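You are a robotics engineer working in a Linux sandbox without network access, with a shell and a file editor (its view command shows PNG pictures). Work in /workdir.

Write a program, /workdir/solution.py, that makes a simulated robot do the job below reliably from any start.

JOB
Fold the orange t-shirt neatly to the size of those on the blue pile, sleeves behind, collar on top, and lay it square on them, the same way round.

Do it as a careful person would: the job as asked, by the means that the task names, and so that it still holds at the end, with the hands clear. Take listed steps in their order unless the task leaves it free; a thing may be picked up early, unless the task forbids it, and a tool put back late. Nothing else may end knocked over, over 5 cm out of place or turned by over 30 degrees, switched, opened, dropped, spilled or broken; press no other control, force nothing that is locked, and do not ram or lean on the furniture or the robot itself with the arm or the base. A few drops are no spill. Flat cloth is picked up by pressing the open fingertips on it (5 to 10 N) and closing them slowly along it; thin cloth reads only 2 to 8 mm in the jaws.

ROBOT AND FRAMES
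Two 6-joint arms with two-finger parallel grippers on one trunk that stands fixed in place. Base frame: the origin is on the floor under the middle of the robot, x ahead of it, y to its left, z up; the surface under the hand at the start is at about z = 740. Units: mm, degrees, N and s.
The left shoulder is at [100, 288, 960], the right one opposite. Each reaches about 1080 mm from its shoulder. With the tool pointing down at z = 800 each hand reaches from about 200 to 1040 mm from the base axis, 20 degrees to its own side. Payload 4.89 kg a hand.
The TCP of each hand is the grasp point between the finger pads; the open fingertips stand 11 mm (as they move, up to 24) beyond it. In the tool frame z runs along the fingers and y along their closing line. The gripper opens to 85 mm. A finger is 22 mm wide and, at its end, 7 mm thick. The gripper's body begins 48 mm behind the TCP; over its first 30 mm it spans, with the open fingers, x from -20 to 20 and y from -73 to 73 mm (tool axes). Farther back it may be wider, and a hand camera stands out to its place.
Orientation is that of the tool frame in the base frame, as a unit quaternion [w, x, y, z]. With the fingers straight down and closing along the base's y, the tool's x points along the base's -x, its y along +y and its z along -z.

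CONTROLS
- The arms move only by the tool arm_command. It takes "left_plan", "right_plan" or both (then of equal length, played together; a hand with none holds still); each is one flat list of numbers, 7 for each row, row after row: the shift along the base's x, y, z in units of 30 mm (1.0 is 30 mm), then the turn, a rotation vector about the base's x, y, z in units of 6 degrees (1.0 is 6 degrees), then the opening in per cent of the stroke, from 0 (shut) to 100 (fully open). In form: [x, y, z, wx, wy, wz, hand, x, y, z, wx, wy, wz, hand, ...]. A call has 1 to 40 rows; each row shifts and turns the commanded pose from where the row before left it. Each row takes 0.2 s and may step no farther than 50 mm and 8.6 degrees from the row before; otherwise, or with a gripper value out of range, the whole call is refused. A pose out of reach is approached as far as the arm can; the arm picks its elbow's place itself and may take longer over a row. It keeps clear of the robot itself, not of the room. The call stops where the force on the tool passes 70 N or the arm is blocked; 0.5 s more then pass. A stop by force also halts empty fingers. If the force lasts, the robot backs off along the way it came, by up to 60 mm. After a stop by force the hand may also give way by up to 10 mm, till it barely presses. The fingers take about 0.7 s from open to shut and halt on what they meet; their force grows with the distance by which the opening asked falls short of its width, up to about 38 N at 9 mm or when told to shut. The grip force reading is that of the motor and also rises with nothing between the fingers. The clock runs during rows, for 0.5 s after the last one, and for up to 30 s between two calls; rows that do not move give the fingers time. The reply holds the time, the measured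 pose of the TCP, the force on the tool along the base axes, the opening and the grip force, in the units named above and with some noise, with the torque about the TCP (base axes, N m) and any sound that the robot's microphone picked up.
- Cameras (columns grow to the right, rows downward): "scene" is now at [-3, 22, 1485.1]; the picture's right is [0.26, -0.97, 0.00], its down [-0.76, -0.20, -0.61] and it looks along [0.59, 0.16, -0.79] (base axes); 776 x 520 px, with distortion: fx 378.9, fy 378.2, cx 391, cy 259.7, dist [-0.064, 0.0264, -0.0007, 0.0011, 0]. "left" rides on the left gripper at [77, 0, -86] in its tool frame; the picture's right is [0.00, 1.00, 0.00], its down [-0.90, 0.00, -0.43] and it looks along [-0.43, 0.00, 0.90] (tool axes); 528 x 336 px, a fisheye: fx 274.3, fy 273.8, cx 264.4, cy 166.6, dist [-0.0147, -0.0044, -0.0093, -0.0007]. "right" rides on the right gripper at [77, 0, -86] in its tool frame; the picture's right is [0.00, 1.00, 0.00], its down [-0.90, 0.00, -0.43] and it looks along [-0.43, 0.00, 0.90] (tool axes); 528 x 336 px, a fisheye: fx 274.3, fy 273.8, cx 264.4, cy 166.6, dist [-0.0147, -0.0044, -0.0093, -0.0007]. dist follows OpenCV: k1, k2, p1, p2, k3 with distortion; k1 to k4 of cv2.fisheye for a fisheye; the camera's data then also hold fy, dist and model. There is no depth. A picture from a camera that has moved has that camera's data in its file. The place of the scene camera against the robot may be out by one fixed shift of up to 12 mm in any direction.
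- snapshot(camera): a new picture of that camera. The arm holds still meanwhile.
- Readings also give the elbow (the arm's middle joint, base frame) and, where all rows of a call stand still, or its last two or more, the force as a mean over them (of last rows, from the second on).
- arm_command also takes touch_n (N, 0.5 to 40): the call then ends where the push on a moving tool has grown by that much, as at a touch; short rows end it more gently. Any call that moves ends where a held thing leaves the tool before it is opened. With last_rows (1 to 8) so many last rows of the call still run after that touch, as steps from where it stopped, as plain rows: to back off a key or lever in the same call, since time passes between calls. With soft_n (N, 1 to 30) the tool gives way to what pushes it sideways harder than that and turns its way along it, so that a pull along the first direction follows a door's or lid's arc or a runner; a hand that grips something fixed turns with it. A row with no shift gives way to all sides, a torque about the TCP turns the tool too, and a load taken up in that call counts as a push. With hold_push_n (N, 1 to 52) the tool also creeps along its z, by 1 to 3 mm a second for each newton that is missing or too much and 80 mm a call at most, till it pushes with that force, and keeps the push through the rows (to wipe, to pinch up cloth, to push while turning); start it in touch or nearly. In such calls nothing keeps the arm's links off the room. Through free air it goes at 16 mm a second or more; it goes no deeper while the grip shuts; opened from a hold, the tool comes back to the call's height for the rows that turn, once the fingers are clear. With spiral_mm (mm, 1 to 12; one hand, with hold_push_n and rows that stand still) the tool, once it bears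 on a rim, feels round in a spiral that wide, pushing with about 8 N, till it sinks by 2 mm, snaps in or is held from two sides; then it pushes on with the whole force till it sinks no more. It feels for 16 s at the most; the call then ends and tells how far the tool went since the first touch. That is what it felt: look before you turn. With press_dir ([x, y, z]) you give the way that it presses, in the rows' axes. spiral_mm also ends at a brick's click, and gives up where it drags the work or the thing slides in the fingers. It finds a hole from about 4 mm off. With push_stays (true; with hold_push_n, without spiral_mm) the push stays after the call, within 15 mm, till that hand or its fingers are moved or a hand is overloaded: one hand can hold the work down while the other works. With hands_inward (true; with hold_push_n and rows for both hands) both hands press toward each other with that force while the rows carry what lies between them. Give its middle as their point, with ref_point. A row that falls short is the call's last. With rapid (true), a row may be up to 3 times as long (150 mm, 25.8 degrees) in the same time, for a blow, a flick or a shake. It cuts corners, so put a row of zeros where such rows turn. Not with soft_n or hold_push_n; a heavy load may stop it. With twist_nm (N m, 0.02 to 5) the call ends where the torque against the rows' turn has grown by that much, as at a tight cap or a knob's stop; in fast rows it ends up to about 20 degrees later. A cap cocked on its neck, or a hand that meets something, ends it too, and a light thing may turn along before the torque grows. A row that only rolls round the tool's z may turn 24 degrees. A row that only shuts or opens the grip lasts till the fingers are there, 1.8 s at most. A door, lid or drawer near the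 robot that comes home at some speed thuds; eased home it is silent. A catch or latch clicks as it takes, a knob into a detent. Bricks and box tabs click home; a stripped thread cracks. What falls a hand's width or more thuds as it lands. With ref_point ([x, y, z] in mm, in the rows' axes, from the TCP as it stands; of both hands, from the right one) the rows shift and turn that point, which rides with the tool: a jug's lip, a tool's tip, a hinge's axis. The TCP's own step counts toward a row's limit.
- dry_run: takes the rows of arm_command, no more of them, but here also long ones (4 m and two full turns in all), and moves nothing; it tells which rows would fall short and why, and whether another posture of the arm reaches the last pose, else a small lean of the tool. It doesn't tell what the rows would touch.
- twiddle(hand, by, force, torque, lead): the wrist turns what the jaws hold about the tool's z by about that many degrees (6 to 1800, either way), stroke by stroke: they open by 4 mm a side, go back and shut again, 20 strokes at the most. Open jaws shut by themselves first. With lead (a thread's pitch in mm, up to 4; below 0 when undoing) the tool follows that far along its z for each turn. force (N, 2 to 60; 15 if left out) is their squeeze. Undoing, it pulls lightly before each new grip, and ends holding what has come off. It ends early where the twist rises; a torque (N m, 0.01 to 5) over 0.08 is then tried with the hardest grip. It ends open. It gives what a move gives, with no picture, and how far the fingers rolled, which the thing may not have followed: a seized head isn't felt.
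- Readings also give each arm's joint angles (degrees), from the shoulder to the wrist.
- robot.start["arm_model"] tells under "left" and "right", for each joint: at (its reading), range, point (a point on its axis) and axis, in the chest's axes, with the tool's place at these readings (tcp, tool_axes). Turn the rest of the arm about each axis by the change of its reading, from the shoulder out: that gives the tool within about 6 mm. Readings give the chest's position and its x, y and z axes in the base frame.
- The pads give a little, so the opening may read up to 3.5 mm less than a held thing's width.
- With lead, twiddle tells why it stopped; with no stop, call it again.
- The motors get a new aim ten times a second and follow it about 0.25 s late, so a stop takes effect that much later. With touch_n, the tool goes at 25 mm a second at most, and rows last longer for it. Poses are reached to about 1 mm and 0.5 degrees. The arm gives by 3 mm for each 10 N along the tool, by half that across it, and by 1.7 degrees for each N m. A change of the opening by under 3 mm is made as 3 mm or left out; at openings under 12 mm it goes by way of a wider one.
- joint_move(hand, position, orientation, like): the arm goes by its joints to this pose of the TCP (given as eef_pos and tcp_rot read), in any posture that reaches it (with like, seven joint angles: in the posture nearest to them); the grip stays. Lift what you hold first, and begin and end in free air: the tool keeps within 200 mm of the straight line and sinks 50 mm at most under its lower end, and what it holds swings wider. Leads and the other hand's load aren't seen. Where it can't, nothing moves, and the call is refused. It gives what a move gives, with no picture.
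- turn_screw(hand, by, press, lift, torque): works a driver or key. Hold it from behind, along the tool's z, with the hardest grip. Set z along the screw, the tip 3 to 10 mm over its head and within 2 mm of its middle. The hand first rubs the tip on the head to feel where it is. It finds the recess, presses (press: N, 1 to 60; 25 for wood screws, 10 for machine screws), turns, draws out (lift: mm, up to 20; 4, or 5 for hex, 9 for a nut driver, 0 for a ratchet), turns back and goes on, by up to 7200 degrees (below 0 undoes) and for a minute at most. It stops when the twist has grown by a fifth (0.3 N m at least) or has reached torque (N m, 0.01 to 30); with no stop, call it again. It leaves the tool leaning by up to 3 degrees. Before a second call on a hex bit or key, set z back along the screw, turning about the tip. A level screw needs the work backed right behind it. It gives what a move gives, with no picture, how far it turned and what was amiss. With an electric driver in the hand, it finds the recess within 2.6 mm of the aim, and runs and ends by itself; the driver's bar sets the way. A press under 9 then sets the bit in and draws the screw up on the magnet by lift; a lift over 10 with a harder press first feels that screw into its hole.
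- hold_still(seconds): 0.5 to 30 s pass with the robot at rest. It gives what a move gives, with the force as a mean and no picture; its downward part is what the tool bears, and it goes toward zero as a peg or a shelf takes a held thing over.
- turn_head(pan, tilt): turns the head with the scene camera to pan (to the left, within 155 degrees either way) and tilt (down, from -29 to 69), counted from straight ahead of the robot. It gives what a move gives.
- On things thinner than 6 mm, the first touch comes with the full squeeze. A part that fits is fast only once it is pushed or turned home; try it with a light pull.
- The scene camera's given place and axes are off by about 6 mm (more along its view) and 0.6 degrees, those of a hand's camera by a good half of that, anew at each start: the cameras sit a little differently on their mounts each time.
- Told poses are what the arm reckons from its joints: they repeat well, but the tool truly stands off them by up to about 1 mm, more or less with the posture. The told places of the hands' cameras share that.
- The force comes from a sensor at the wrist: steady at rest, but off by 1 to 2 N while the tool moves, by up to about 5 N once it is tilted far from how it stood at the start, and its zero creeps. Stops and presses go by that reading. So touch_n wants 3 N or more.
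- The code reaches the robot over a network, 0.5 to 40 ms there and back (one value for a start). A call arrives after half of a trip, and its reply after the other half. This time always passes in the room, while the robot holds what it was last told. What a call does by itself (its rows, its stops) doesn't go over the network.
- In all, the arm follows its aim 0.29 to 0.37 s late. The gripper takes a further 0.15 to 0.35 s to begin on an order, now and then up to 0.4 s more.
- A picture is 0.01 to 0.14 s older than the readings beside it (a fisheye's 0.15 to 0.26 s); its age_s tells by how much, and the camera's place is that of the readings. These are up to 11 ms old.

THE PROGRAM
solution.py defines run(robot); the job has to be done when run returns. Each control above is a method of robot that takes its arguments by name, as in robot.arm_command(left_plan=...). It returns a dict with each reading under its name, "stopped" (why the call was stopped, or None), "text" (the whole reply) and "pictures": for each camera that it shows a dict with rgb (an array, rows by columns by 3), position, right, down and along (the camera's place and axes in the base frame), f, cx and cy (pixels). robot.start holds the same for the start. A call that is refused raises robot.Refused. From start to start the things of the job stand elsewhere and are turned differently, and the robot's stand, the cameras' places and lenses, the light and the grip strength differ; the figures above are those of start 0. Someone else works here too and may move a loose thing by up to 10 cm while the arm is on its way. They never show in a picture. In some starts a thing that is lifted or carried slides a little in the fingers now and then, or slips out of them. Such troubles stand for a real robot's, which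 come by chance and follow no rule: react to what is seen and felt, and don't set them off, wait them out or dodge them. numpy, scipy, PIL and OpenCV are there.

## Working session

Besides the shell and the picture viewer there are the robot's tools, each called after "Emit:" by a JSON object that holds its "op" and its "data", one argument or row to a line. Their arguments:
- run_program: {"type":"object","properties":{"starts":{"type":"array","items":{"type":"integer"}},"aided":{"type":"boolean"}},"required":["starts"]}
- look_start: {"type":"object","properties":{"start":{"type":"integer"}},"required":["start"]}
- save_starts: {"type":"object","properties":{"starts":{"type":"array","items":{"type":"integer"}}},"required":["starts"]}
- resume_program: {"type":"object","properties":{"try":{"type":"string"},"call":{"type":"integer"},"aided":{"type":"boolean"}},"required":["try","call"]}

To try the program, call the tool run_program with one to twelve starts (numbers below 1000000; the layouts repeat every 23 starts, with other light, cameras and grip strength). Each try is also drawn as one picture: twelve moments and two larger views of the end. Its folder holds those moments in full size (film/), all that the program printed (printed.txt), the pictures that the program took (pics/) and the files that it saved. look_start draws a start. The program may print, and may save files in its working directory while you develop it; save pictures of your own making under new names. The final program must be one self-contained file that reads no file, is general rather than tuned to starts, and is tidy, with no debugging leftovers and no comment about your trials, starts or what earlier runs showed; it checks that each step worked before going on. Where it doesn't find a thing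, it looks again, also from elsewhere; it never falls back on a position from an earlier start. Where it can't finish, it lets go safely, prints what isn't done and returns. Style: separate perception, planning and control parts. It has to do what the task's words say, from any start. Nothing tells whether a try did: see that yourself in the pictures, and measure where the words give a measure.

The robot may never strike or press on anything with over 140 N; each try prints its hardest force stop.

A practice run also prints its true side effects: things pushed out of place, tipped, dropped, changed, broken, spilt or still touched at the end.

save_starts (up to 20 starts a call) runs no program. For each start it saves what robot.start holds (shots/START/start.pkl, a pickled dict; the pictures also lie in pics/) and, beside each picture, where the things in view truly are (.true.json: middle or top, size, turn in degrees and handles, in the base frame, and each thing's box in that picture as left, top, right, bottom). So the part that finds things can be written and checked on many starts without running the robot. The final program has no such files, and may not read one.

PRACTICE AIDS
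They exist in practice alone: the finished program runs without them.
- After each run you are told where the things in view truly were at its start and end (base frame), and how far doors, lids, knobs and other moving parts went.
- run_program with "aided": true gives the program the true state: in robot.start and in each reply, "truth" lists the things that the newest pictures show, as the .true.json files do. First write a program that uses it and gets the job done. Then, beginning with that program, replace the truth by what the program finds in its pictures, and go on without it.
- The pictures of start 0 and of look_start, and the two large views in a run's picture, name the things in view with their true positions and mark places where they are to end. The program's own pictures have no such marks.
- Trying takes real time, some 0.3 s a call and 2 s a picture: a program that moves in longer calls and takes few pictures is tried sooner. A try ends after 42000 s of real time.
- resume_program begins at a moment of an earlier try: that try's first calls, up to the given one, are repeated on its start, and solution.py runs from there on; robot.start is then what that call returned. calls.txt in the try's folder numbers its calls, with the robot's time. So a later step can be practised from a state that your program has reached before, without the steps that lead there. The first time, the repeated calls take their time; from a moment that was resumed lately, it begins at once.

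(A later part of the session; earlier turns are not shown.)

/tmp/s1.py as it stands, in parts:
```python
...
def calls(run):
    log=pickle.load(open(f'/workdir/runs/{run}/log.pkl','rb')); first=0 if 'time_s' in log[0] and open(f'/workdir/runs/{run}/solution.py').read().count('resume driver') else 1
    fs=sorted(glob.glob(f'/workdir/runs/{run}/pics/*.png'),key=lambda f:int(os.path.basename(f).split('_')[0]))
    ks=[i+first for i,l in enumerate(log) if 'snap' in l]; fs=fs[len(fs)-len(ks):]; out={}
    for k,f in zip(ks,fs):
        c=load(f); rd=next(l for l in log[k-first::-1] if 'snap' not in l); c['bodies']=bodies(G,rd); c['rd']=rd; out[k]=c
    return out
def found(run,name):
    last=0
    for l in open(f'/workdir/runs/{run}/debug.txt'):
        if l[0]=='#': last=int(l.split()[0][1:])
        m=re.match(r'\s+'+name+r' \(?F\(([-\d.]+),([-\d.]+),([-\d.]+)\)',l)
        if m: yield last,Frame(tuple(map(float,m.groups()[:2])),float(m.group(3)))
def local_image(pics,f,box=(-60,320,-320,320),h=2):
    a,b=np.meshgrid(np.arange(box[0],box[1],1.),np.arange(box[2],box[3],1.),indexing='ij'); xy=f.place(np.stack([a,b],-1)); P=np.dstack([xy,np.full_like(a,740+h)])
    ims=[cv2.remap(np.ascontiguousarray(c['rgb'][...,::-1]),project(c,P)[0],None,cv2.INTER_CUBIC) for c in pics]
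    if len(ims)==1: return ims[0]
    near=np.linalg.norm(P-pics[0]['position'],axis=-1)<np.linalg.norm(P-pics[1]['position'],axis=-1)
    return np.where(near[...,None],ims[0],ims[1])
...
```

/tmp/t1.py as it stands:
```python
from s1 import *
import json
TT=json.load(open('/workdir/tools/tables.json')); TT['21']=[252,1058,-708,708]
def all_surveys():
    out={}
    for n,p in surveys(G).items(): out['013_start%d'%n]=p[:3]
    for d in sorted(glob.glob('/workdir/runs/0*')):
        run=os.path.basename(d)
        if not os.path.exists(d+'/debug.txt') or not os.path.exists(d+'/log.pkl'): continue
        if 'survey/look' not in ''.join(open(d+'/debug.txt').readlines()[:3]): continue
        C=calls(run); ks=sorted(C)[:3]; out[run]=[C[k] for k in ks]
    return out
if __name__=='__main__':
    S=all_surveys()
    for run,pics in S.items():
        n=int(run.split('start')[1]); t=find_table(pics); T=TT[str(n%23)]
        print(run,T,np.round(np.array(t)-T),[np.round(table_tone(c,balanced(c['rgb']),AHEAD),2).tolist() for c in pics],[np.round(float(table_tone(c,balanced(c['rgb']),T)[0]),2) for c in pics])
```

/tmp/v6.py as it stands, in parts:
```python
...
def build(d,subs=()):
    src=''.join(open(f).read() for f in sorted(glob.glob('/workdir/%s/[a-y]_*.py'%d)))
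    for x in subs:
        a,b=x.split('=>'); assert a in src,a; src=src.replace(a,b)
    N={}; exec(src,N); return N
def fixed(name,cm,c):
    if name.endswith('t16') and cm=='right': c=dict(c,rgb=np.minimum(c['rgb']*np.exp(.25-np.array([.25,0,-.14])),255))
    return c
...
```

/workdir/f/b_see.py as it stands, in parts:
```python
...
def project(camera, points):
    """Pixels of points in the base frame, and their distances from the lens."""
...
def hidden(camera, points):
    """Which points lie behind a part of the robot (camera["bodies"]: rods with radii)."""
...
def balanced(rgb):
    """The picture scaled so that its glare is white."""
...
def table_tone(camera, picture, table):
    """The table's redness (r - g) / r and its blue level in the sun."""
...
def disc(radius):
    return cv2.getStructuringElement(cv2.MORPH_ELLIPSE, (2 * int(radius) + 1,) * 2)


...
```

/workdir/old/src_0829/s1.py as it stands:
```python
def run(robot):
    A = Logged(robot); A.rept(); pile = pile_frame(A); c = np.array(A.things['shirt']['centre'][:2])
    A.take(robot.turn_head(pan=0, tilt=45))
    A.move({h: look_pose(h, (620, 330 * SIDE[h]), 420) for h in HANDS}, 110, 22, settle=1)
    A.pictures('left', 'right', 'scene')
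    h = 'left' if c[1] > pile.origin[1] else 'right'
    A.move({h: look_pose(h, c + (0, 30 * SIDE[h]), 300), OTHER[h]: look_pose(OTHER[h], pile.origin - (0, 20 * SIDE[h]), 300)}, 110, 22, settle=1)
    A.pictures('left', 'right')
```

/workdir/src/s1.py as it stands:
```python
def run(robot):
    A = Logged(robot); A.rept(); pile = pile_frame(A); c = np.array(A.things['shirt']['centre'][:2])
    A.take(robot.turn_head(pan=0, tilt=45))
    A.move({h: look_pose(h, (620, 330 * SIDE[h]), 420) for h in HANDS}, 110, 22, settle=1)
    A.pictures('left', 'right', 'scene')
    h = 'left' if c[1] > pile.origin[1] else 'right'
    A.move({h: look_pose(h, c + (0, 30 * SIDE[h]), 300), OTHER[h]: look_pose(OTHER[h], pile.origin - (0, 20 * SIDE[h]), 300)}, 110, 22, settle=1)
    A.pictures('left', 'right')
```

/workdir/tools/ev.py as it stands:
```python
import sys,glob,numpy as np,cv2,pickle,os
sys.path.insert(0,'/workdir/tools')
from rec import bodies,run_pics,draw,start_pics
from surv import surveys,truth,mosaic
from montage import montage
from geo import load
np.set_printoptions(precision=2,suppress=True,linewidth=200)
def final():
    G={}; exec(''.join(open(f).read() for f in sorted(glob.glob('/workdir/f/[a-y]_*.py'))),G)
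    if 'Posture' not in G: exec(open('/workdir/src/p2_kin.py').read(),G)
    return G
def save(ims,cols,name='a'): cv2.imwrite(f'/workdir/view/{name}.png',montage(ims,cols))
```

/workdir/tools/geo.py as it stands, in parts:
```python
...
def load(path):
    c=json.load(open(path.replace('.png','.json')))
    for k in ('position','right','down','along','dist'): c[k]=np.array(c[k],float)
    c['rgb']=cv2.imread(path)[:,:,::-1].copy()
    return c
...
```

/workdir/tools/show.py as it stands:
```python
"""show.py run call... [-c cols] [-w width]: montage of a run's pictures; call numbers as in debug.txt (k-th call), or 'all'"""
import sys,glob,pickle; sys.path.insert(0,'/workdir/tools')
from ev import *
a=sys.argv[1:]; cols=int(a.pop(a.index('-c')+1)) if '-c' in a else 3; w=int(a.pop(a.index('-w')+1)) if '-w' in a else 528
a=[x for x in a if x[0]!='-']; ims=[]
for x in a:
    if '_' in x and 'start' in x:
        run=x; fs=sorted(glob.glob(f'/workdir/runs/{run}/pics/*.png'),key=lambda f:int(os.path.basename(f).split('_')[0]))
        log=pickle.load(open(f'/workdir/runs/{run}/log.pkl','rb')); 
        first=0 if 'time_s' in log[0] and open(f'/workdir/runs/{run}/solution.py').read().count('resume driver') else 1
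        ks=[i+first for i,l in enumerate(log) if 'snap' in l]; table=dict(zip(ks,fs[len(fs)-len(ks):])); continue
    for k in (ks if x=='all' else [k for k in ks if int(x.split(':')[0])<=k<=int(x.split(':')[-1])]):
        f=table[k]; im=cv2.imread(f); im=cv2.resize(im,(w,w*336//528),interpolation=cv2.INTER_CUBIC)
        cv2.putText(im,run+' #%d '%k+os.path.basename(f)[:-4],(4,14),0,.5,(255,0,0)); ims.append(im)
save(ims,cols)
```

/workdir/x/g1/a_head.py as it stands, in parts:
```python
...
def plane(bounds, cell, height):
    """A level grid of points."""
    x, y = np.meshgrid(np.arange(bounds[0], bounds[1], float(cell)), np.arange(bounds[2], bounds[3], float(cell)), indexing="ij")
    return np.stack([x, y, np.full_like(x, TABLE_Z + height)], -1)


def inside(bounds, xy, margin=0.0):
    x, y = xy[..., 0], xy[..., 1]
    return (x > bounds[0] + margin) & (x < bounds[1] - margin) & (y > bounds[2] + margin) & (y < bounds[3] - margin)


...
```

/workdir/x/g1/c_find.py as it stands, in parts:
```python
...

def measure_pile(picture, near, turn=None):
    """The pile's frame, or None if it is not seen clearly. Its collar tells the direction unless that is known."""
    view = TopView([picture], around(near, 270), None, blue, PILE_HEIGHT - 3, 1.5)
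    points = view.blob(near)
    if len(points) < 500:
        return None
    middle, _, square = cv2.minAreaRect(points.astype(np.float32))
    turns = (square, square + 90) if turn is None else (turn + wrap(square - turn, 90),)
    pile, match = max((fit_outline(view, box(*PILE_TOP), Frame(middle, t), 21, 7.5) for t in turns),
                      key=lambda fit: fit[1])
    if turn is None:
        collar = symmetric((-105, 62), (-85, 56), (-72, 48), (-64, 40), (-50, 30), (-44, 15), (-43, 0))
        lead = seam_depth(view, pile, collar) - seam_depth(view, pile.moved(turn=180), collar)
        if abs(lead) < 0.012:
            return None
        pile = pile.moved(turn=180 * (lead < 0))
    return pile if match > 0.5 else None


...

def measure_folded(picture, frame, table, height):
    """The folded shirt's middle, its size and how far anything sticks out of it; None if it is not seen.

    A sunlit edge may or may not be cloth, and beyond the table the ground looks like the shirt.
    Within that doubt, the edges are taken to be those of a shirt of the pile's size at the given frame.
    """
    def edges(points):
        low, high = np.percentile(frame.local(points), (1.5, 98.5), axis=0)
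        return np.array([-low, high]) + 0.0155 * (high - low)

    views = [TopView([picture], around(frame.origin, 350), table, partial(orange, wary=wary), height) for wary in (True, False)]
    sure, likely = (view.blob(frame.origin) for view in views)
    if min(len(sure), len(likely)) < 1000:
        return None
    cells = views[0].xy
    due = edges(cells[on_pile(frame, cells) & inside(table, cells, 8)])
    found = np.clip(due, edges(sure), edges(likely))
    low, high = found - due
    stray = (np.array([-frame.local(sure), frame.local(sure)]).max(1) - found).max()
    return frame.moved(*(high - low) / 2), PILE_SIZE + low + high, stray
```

View /workdir/view/a.png

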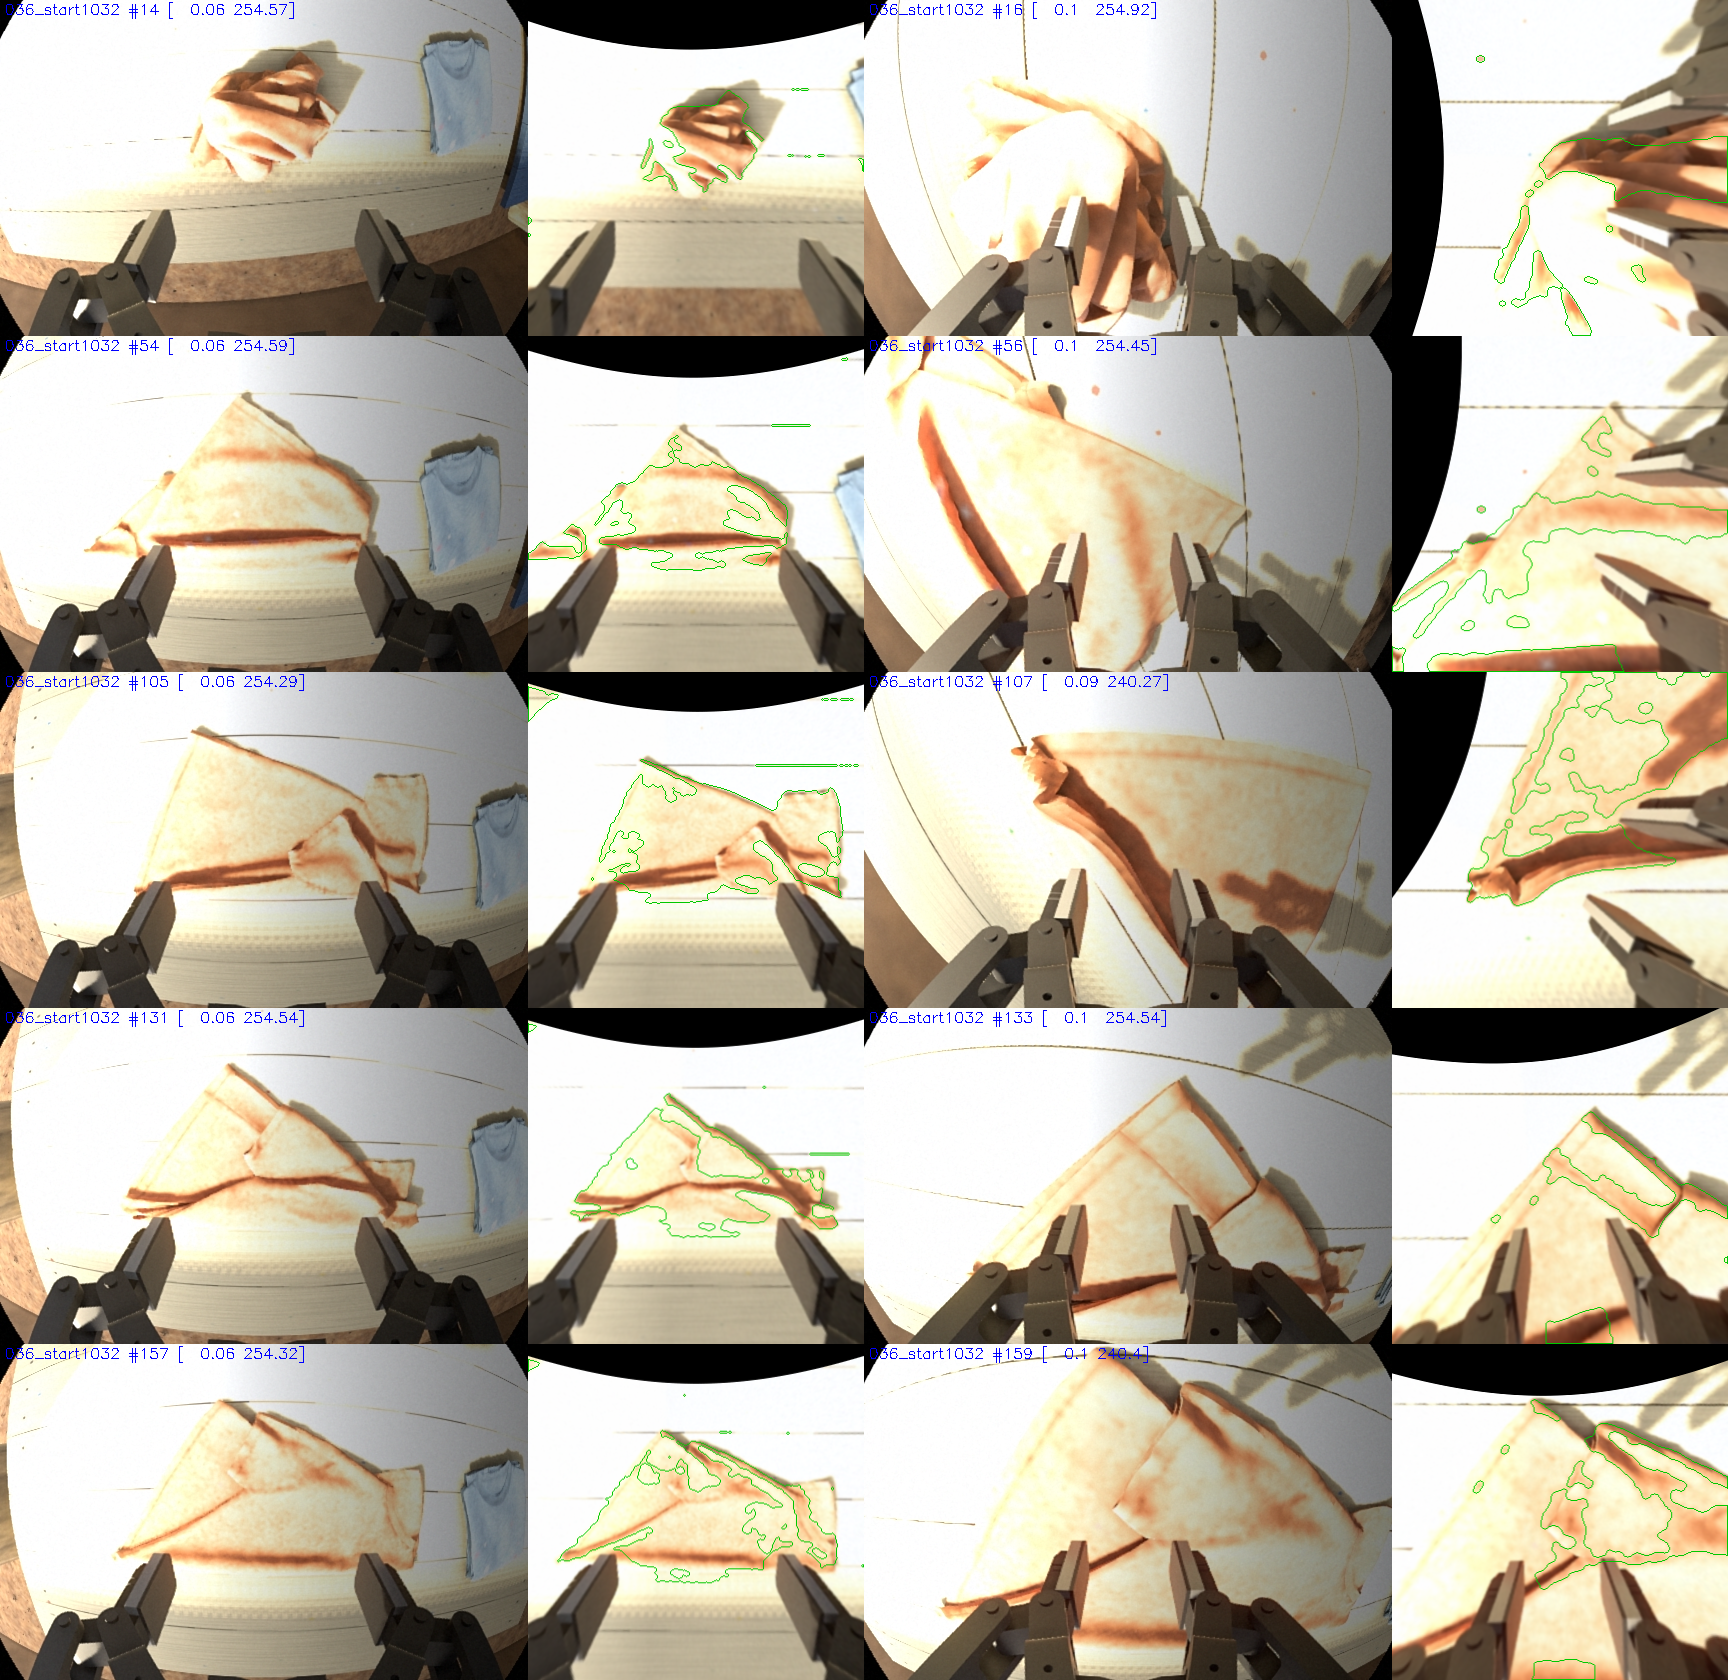

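```bash
cd /tmp; cat > w4.py <<'E'
"""cache: balanced top views of the labelled pictures that have sun"""
from v6 import *
def one(f):
    out=[]
    for name,k,cm,c,T,tab,cl in pickle.load(open(f,'rb')):
        if cm=='scene': continue
        c=fixed(name,cm,c); pic=balanced(c['rgb']); P=plane(T,4,2); px,reach=project(c,P); col=cv2.remap(pic,px,None,cv2.INTER_LINEAR)
        framed=inside((0,527,0,335),px,2); cov=cv2.resize(hidden(c,P[::3,::3]).astype(np.float32),framed.shape[::-1])>0.01
        ok=framed&~cov&(reach<1.7*(c['position'][2]-740))
        if (ok&(col[...,0]>243)).sum()<200: continue
        i,j=np.nonzero(ok); s=np.s_[max(i.min()-25,0):i.max()+25,max(j.min()-25,0):j.max()+25]
        out.append((name,k,col[s].astype(np.float16),table_tone(c,pic,T),framed[s],cov[s],((550/reach)**6)[s].astype(np.float32),(tab&ok)[s],(cl&ok)[s]))
    pickle.dump(out,open('/tmp/E/'+os.path.basename(f),'wb')); return len(out)
if __name__=='__main__':
    os.makedirs('/tmp/E',exist_ok=True); cv2.setNumThreads(1)
    with Pool(2) as p: print(sum(p.map(one,sorted(glob.glob('/tmp/D/*.pkl')),2)))
E
python3 w4.py; cat > w5.py <<'E'
from v6 import *
def one(f):
    out=[]
    for name,k,col,tone,framed,cov,w,t,q in pickle.load(open(f,'rb')):
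        col=col.astype(np.float32); row=[]
        for N,blank in VS:
            vote,trust=N['orange'](*np.moveaxis(col*~cov[...,None] if blank else col,-1,0),tone,4); W=trust*(framed&~cov)*w
            m=cv2.morphologyEx((vote*W/(W+.002)).astype(np.float32),cv2.MORPH_CLOSE,disc(1)); m=cv2.morphologyEx((m>0.1).astype(np.uint8),cv2.MORPH_OPEN,disc(1))>0
            row.append(((m&t).sum()*.16,(~m[q]).mean() if q.sum()>200 else np.nan))
        out.append((name,row))
    return out
if __name__=='__main__':
    cv2.setNumThreads(1); names=sys.argv[1:]; VS=[]
    for n in names:
        b,it,rise=n.split(','); VS.append((build('f',['range(8):=>range(%s):'%it,'disc(18 / cell)) + 2)=>disc(18 / cell)) + %s)'%rise]),int(b)))
    with Pool(2) as p: R=[x for r in p.map(one,sorted(glob.glob('/tmp/E/*.pkl')),2) for x in r]
    A=np.array([r[1] for r in R]); odd=np.array(['1032' in r[0] for r in R])
    for i,n in enumerate(names):
        a=A[~odd,i]; print(n,'FP>5:',(a[:,0]>5).sum(),'>15:',(a[:,0]>15).sum(),'>50:',(a[:,0]>50).sum(),'| FN mean %.4f >5%%: %d >10%%: %d >25%%: %d'%(np.nanmean(a[:,1]),(a[:,1]>.05).sum(),(a[:,1]>.1).sum(),(a[:,1]>.25).sum()),'| 1032 FP %.0f FN %.3f'%(A[odd,i,0].mean(),np.nanmean(A[odd,i,1])))
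E
time python3 w5.py 0,8,2 0,5,2 1,8,2 1,8,5 1,8,8 1,5,5 1,8,12 1,3,8
```

```text
2061
0,8,2 FP>5: 23 >15: 7 >50: 2 | FN mean 0.0185 >5%: 75 >10%: 30 >25%: 9 | 1032 FP 21 FN 0.026
0,5,2 FP>5: 32 >15: 14 >50: 5 | FN mean 0.0173 >5%: 68 >10%: 26 >25%: 8 | 1032 FP 26 FN 0.015
1,8,2 FP>5: 39 >15: 20 >50: 8 | FN mean 0.0170 >5%: 71 >10%: 30 >25%: 8 | 1032 FP 25 FN 0.023
1,8,5 FP>5: 51 >15: 37 >50: 18 | FN mean 0.0155 >5%: 63 >10%: 25 >25%: 6 | 1032 FP 41 FN 0.013
1,8,8 FP>5: 80 >15: 49 >50: 30 | FN mean 0.0148 >5%: 60 >10%: 25 >25%: 6 | 1032 FP 49 FN 0.008
1,5,5 FP>5: 56 >15: 39 >50: 21 | FN mean 0.0153 >5%: 62 >10%: 25 >25%: 6 | 1032 FP 43 FN 0.012
1,8,12 FP>5: 107 >15: 83 >50: 52 | FN mean 0.0141 >5%: 60 >10%: 24 >25%: 6 | 1032 FP 69 FN 0.007
1,3,8 FP>5: 87 >15: 61 >50: 31 | FN mean 0.0142 >5%: 60 >10%: 23 >25%: 6 | 1032 FP 66 FN 0.008
real	0m28.687s
user	0m53.969s
sys	0m1.811s
```

```bash
cd /tmp; python3 - <<'E'
import pickle,numpy as np
for n in 'abc':
    R=[r for r in pickle.load(open('/tmp/R_%s.pkl'%n,'rb')) if '1032' not in r[0]]; A=np.array([r[3:] for r in R])
    print(n,'FP',[(A[:,0]>t).sum() for t in (5,15,50)],'tablevote',np.nanmean(A[:,1]).round(3),(A[:,1]>-.7).sum(),(A[:,1]>-.6).sum(),'FN',np.nanmean(A[:,2]).round(4),[(A[:,2]>t).sum() for t in (.05,.1,.25)],np.nanmean(A[:,3]).round(3))
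E
cd /workdir; python3 tools/show.py 036_start159 12:122 -c 5 -w 400; grep -vE "seam_depth" runs/036_start159/debug.txt | cut -c1-190 | sed -n 45,125p
```

```text
a FP [np.int64(24), np.int64(9), np.int64(2)] tablevote -0.844 67 3 FN 0.0196 [np.int64(77), np.int64(32), np.int64(10)] 0.968
b FP [np.int64(21), np.int64(7), np.int64(2)] tablevote -0.844 66 3 FN 0.0197 [np.int64(81), np.int64(33), np.int64(10)] 0.968
c FP [np.int64(23), np.int64(7), np.int64(2)] tablevote -0.843 74 3 FN 0.0186 [np.int64(76), np.int64(31), np.int64(9)] 0.97
#46 take_opposite_corner/lay_rope t62.5 W1542  | [605,7,1066] y-0 l13 F[0.0,0.9,0.7] w85.1 | [571,-464,761] y133 l0 F[0.6,0.7,-0.3] w3.6
      truth [[557,1,747],[549,-243,741],[516,-433,742],[587,-84,741]] neck [571.0, -319.0, 742.0] top 790.0
#48 take_opposite_corner/pinch t64.4 W1635  | [567,-23,823] y-70 l0 F[0.5,0.3,0.7] w39.9 | [571,-463,761] y133 l0 F[0.3,0.1,-0.2] w3.6
      aim [566.3,-23.3] [-12.0,-1.5]
#50 take_opposite_corner/pinch t66.2 W1705  | [554,-25,742] y-70 l0 F[0.1,-0.2,2.2] w39.9 | [571,-463,761] y133 l0 F[0.5,0.3,-0.2] w3.6
#51 take_opposite_corner/pinch t67.7 W1762  | [554,-25,743] y-70 l0 F[-0.4,-0.9,7.3] w4.0 | [571,-463,761] y133 l0 F[0.4,0.2,-0.2] w3.6
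#52 lay/hang t69.8 W1858  | [405,81,1107] y-90 l0 F[0.8,0.2,-0.5] w4.0 | [404,-348,1110] y150 l0 F[0.6,0.0,-0.5] w3.6
#53 hang/tauten t70.7 W1886  | [405,93,1110] y-90 l0 F[-0.3,-0.1,0.3] w4.0 | [405,-360,1110] y148 l0 F[-0.1,0.4,-0.9] w3.6
#54 hang/tauten t71.6 W1915  | [404,106,1110] y-90 l0 F[0.7,-1.4,0.0] w4.0 | [405,-373,1111] y146 l0 F[0.0,1.2,-0.7] w3.6
#55 take_sleeves/lay t75.1 W2042  | [775,105,755] y-90 l0 F[0.4,-1.3,0.4] w4.0 | [774,-373,753] y142 l0 F[-0.5,0.2,-0.2] w3.6
#56 take_sleeves/release t77.2 W2125  | [783,114,864] y-90 l0 F[-0.2,0.3,0.3] w24.1 | [774,-373,754] y142 l0 F[-0.7,-0.1,0.2] w3.6
#57 take_sleeves/look t79.1 W2200  | [595,-50,1141] y0 l10 F[0.4,1.1,0.3] w85.1 | [774,-373,754] y142 l0 F[-0.5,-0.1,0.2] w3.6
      truth [[784,124,748],[559,-118,756],[713,-378,748],[477,-90,742]] neck [596.0, -342.0, 742.0] top 775.0
      find_skirt (F(978,-63,191.6),0.245)
      find_sleeves {l:([471.4,-84.1],[-0.8,0.5]),r:([773.9,-372.8],[-0.0,-1.0])}
#59 take_sleeves/pinch t81.0 W2266  | [486,-93,822] y-32 l0 F[0.3,-0.2,1.1] w40.3 | [774,-373,754] y142 l0 F[0.0,-0.1,0.1] w3.6
      aim [485.7,-93.2] [10.8,2.0]
#61 take_sleeves/pinch t82.7 W2332  | [497,-91,742] y-32 l0 F[0.2,0.3,1.7] w40.3 | [774,-373,754] y142 l0 F[0.0,0.0,0.1] w3.6
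#62 take_sleeves/pinch t84.8 W2570  | [497,-92,743] y-32 l0 F[-0.2,1.1,7.3] w3.6 | [774,-373,754] y142 l0 F[-0.1,0.1,-0.1] w3.6
#63 lay/hang t87.3 W2866  | [834,80,1147] y-90 l18 F[-0.4,-1.3,-0.3] w3.6 | [834,-347,1150] y143 l6 F[-0.3,1.5,-1.2] w3.6
#64 hang/tauten t88.2 W2964  | [835,91,1150] y-90 l15 F[0.1,-3.2,0.1] w3.6 | [835,-358,1149] y143 l6 F[0.7,3.4,-1.0] w3.6
#65 take_hem/lay t91.9 W3401  | [424,90,755] y-90 l0 F[0.4,-1.9,0.3] w3.6 | [425,-358,755] y148 l1 F[1.3,1.9,0.4] w3.6
#66 take_hem/release t94.2 W3610  | [416,98,864] y-90 l0 F[-0.2,0.9,0.9] w23.8 | [416,-366,865] y147 l0 F[0.0,-0.4,-0.7] w23.8
#67 take_hem/look t96.7 W3629  | [663,14,1118] y0 l10 F[0.4,0.5,0.7] w84.8 | [681,-268,1117] y-0 l13 F[-0.6,-0.3,0.2] w85.1
      truth [[772,-14,742],[687,-320,744],[422,-364,741],[411,84,743]] neck [520.0, -170.0, 742.0] top 783.0
      find_skirt (F(286,-129,352.4),0.779)
#70 take_hem/pinch t99.1 W3642  | [757,-26,823] y-8 l0 F[0.8,0.3,0.2] w31.4 | [715,-352,822] y-7 l0 F[0.4,-0.3,0.2] w31.4
      aim [757.5,-25.8] [2.1,0.7]
>>> Setback: the cloth's edge is not where it was.
#73 recover/release t101.3 W3654  | [747,-20,933] y-8 l0 F[0.4,0.4,0.7] w24.4 | [703,-353,932] y-7 l0 F[0.1,0.2,-0.5] w24.4
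#74 overview/turn_head t102.3 W3659  | [747,-20,933] y-8 l0 F[0.2,0.0,0.5] w24.4 | [703,-353,932] y-7 l0 F[0.3,-0.3,-0.5] w24.4
#75 overview/look t104.0 W3665  | [655,330,1157] y0 l13 F[0.3,-0.2,0.2] w85.1 | [656,-330,1156] y-0 l13 F[0.1,-0.4,-0.5] w84.8
      find_pile [832.4,267.2]
#79 take_corner t105.7 W3677  | [520,450,1060] y0 l0 F[0.1,-0.1,0.4] w85.1 | [611,-171,1036] y0 l13 F[0.5,-0.9,0.3] w84.8
#81 take_corner/pinch t107.6 W3686  | [521,450,1060] y0 l0 F[0.2,0.2,0.6] w85.1 | [400,-344,824] y68 l3 F[0.3,-0.2,0.0] w39.9
      aim [398.6,-343.8] [7.9,5.1]
#83 take_corner/pinch t109.3 W3789  | [520,450,1060] y0 l0 F[0.2,0.1,0.2] w85.1 | [408,-338,745] y68 l3 F[0.5,-0.5,9.2] w40.3
#84 take_corner/pinch t111.0 W4010  | [520,450,1060] y0 l0 F[0.2,0.2,0.2] w85.1 | [408,-339,746] y69 l3 F[2.4,-1.1,12.1] w5.0
#85 take_opposite_corner/lay_rope t115.2 W4357  | [521,450,1060] y0 l0 F[0.1,-0.4,0.5] w85.1 | [568,66,1337] y90 l20 F[0.8,-0.3,-1.4] w4.3
#86 take_opposite_corner/lay_rope t121.1 W4585  | [605,7,1067] y-0 l13 F[0.7,0.3,0.3] w85.1 | [570,-464,760] y90 l0 F[0.0,0.4,0.2] w4.3
      truth [[656,-29,748],[605,-260,741],[570,-481,741],[474,-37,741]] neck [594.0, -275.0, 743.0] top 787.0
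#88 take_opposite_corner/pinch t123.0 W4658  | [633,-34,822] y63 l0 F[0.6,0.2,0.6] w39.9 | [570,-464,761] y90 l0 F[0.1,0.2,-0.1] w4.3
      aim [631.7,-34.3] [17.2,9.2]
#90 take_opposite_corner/pinch t124.7 W4730  | [649,-25,742] y63 l0 F[0.0,0.4,0.5] w39.9 | [570,-464,761] y90 l0 F[0.2,0.3,0.1] w4.3
#91 take_opposite_corner/pinch t126.8 W4817  | [649,-25,742] y63 l0 F[-1.0,0.9,6.9] w4.3 | [570,-464,761] y90 l0 F[0.3,0.3,0.1] w4.3
#92 lay/hang t129.1 W4905  | [405,85,1108] y90 l0 F[0.4,-0.3,0.0] w4.0 | [405,-352,1109] y90 l0 F[1.0,-0.3,-0.7] w4.3
#93 hang/tauten t130.2 W4946  | [405,96,1110] y90 l0 F[0.3,-0.5,0.0] w4.0 | [405,-364,1111] y90 l0 F[0.8,0.3,-0.9] w4.3
#94 hang/tauten t131.0 W4975  | [405,109,1110] y90 l0 F[0.3,-1.0,0.1] w4.0 | [405,-376,1111] y90 l0 F[0.5,1.3,-0.3] w4.3
#95 take_sleeves/lay t134.5 W5109  | [775,109,754] y90 l0 F[0.3,-0.6,0.8] w3.6 | [774,-376,754] y90 l0 F[-0.7,0.2,1.5] w4.3
#96 take_sleeves/release t136.6 W5189  | [783,118,864] y90 l0 F[-0.4,0.1,0.6] w23.8 | [774,-377,754] y90 l0 F[-0.3,-0.2,1.6] w4.3
#97 take_sleeves/look t138.5 W5256  | [596,-50,1140] y-0 l10 F[0.7,0.3,0.5] w85.1 | [774,-377,754] y90 l0 F[-0.1,-0.1,1.5] w4.3
      truth [[792,97,758],[618,-137,742],[765,-398,746],[453,-61,743]] neck [562.0, -324.0, 742.0] top 781.0
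      find_skirt (F(922,-4,196.4),0.306)
      find_sleeves {l:([457.2,-57.3],[-0.8,0.6]),r:([774.1,-376.3],[-0.0,-1.0])}
#99 take_sleeves/pinch t140.4 W5323  | [471,-68,822] y-37 l0 F[0.4,0.5,1.2] w39.9 | [774,-377,754] y90 l0 F[-0.3,0.1,1.3] w4.3
      truth [[792,97,758],[618,-137,742],[764,-398,746],[453,-61,743]] neck [562.0, -324.0, 742.0] top 781.0
      aim [470.8,-67.6] [47.0,0.3]
#101 take_sleeves/pinch t142.4 W5378  | [518,-67,743] y-37 l0 F[0.4,0.6,0.9] w39.9 | [774,-377,754] y90 l0 F[-0.6,0.0,1.4] w4.3
#102 take_sleeves/pinch t144.2 W5430  | [519,-67,743] y-37 l0 F[-0.7,-0.4,7.5] w3.6 | [774,-377,754] y90 l0 F[-0.3,0.1,1.4] w4.3
#103 lay/hang t146.7 W5497  | [834,79,1147] y-90 l18 F[0.1,-2.0,-0.2] w3.6 | [835,-346,1150] y90 l6 F[0.3,1.2,-1.3] w4.3
#104 hang/tauten t147.6 W5519  | [835,90,1150] y-90 l15 F[-0.7,-5.0,0.3] w3.6 | [835,-357,1150] y90 l6 F[0.3,4.9,-0.9] w4.3
#105 take_hem/lay t151.3 W5612  | [425,83,754] y-90 l1 F[0.5,-2.1,0.3] w3.6 | [425,-351,755] y90 l0 F[1.2,1.9,0.2] w4.3
#106 take_hem/release t153.6 W5649  | [417,92,864] y-90 l1 F[0.5,0.3,0.3] w23.8 | [416,-360,865] y90 l0 F[0.1,0.0,-0.4] w24.4
#107 take_hem/look t155.5 W5653  | [662,14,1120] y-0 l10 F[0.7,-0.2,0.9] w85.1 | [681,-269,1116] y-0 l13 F[0.0,-0.2,0.1] w84.8
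      truth [[728,24,742],[732,-311,752],[431,-371,741],[445,100,745]] neck [532.0, -165.0, 742.0] top 788.0
      find_skirt (F(265,-158,361.3),0.863)
#110 take_hem/pinch t159.0 W5661  | [715,17,821] y1 l0 F[-0.3,0.2,0.3] w30.7 | [724,-311,822] y1 l0 F[0.1,0.0,0.4] w30.7
      aim [715.5,17.0] [7.0,1.2]
      aim [723.1,-311.9] [-2.2,7.0]
#113 take_hem/pinch t160.8 W5676  | [723,18,743] y1 l0 F[-0.2,0.3,1.8] w30.7 | [721,-306,743] y1 l0 F[-0.3,-0.1,3.1] w31.4
#114 take_hem/pinch t162.3 W5704  | [724,17,743] y1 l0 F[-0.5,-1.4,5.2] w2.6 | [721,-304,743] y1 l0 F[1.1,2.9,5.9] w2.3
      folding_place F(705,-114,185.0)
#115 fold_in_half/hang t164.9 W5749  | [860,54,1248] y5 l36 F[-1.7,-0.5,-0.2] w2.6 | [887,-252,1247] y5 l27 F[0.3,0.1,-2.2] w2.3
#116 hang/tauten t165.8 W5763  | [861,58,1250] y5 l33 F[-1.7,-1.6,0.2] w2.6 | [888,-256,1250] y5 l27 F[0.3,0.7,-1.8] w2.3
#117 fold_in_half t172.1 W5867  | [492,25,895] y67 l12 F[0.2,-1.4,0.5] w2.6 | [519,-288,895] y-57 l12 F[0.1,0.7,0.2] w2.3
      truth [[492,27,894],[526,-298,899],[625,-381,747],[589,132,743]] neck [694.0, -126.0, 745.0] top 914.0
      find_collar (F(713,-120,186.6),0.77)
#120 fold_in_half t175.9 W5948  | [673,35,753] y4 l0 F[0.2,-0.4,0.9] w2.6 | [694,-280,754] y4 l0 F[-0.2,0.5,-0.4] w2.3
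#121 fold_in_half/release t178.2 W5980  | [678,46,864] y4 l0 F[0.2,0.3,0.9] w24.1 | [700,-290,864] y3 l0 F[0.2,-0.2,-0.7] w24.4
>>> Setback: the shirt lies face up.
#122 overview/turn_head t179.2 W5982  | [678,46,863] y4 l0 F[0.5,0.3,1.0] w24.1 | [700,-290,864] y3 l0 F[0.4,-0.1,-0.6] w24.4
```

View /workdir/view/a.png

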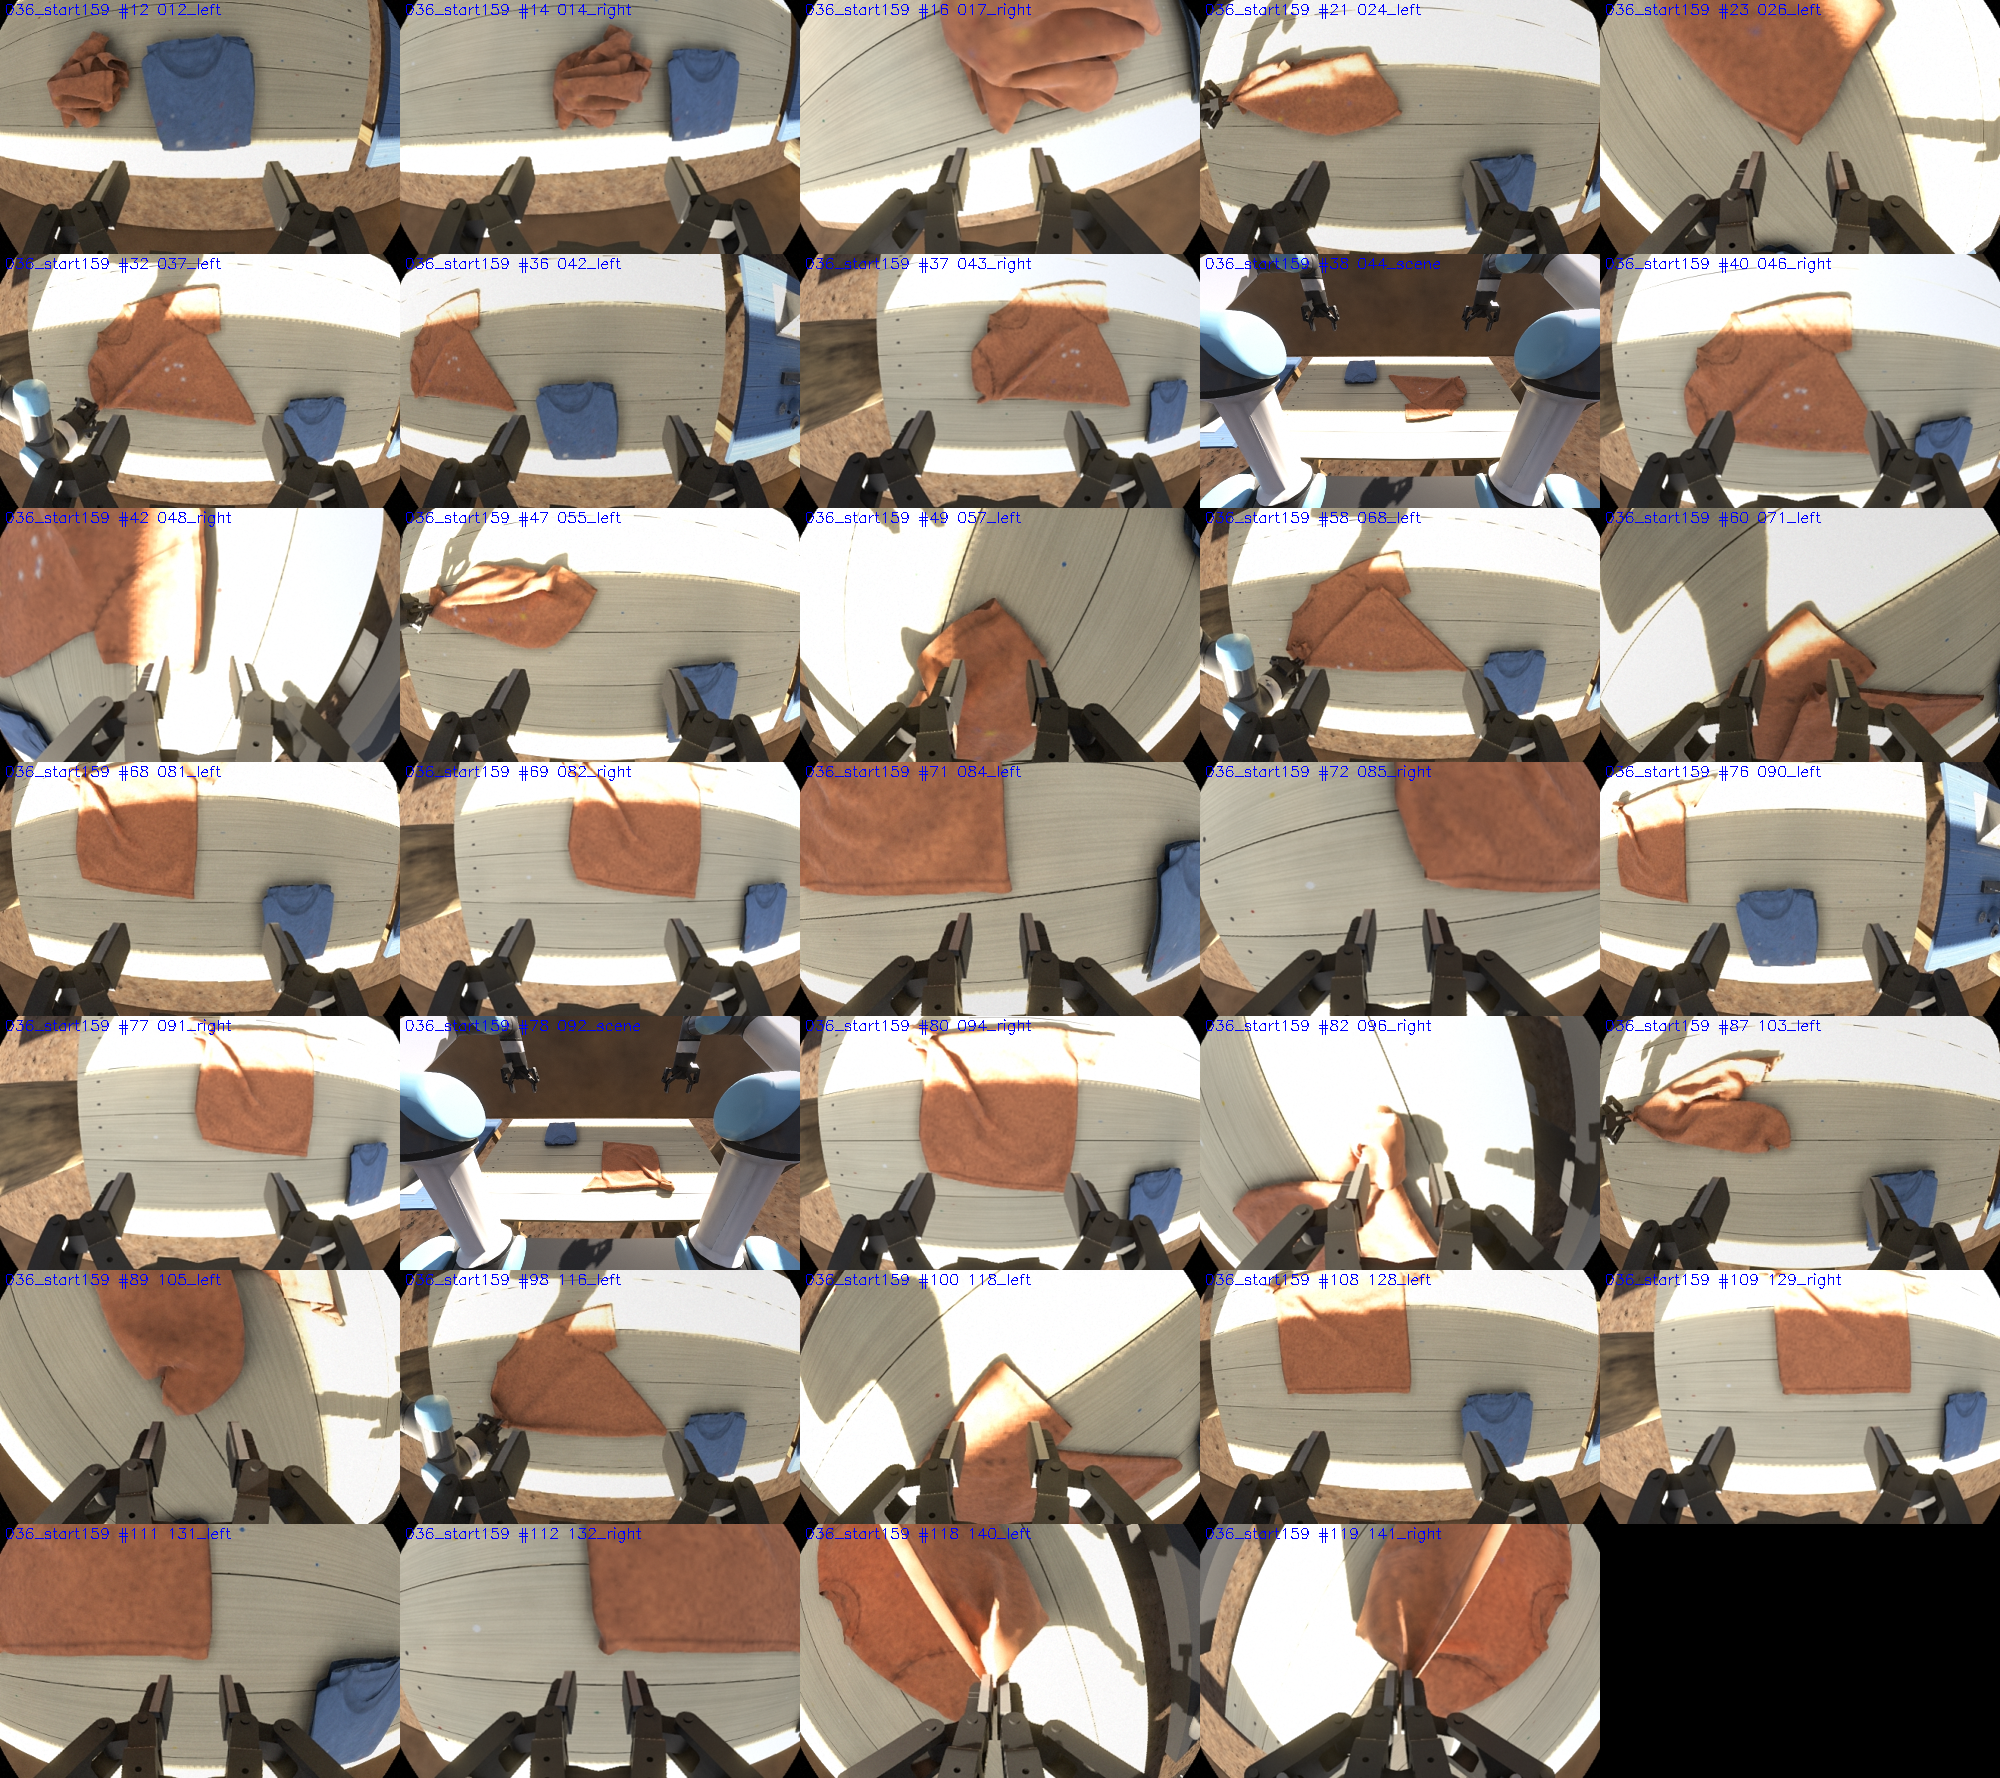

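```bash
cd /tmp; cat > w6.py <<'E'
from s1 import *
ims=[]
def rect(im,k,m,col): cv2.rectangle(im,(int(k*(160-107.5-m)),int(k*(170-122-m))),(int(k*(160+107.5+m)),int(k*(170+122+m))),col,1)
for run in sys.argv[1:]:
    C=calls(run); k=1.4; M=list(found(run,'measure_folded')); pile=list(found(run,'measure_pile'))[-1][1]
    im=cv2.resize(local_image([C[M[-1][0]+1]],pile,(-170,170,-160,160),55),None,fx=k,fy=k,interpolation=cv2.INTER_CUBIC); rect(im,k,0,(255,0,0)); rect(im,k,15,(0,200,0)); cv2.putText(im,run,(4,14),0,.5,(255,0,0)); ims.append(im)
save(ims,4)
E
python3 w6.py $(cd /workdir/runs; ls -d 036_* | grep -v 1032)
```

```text
(no output)
```

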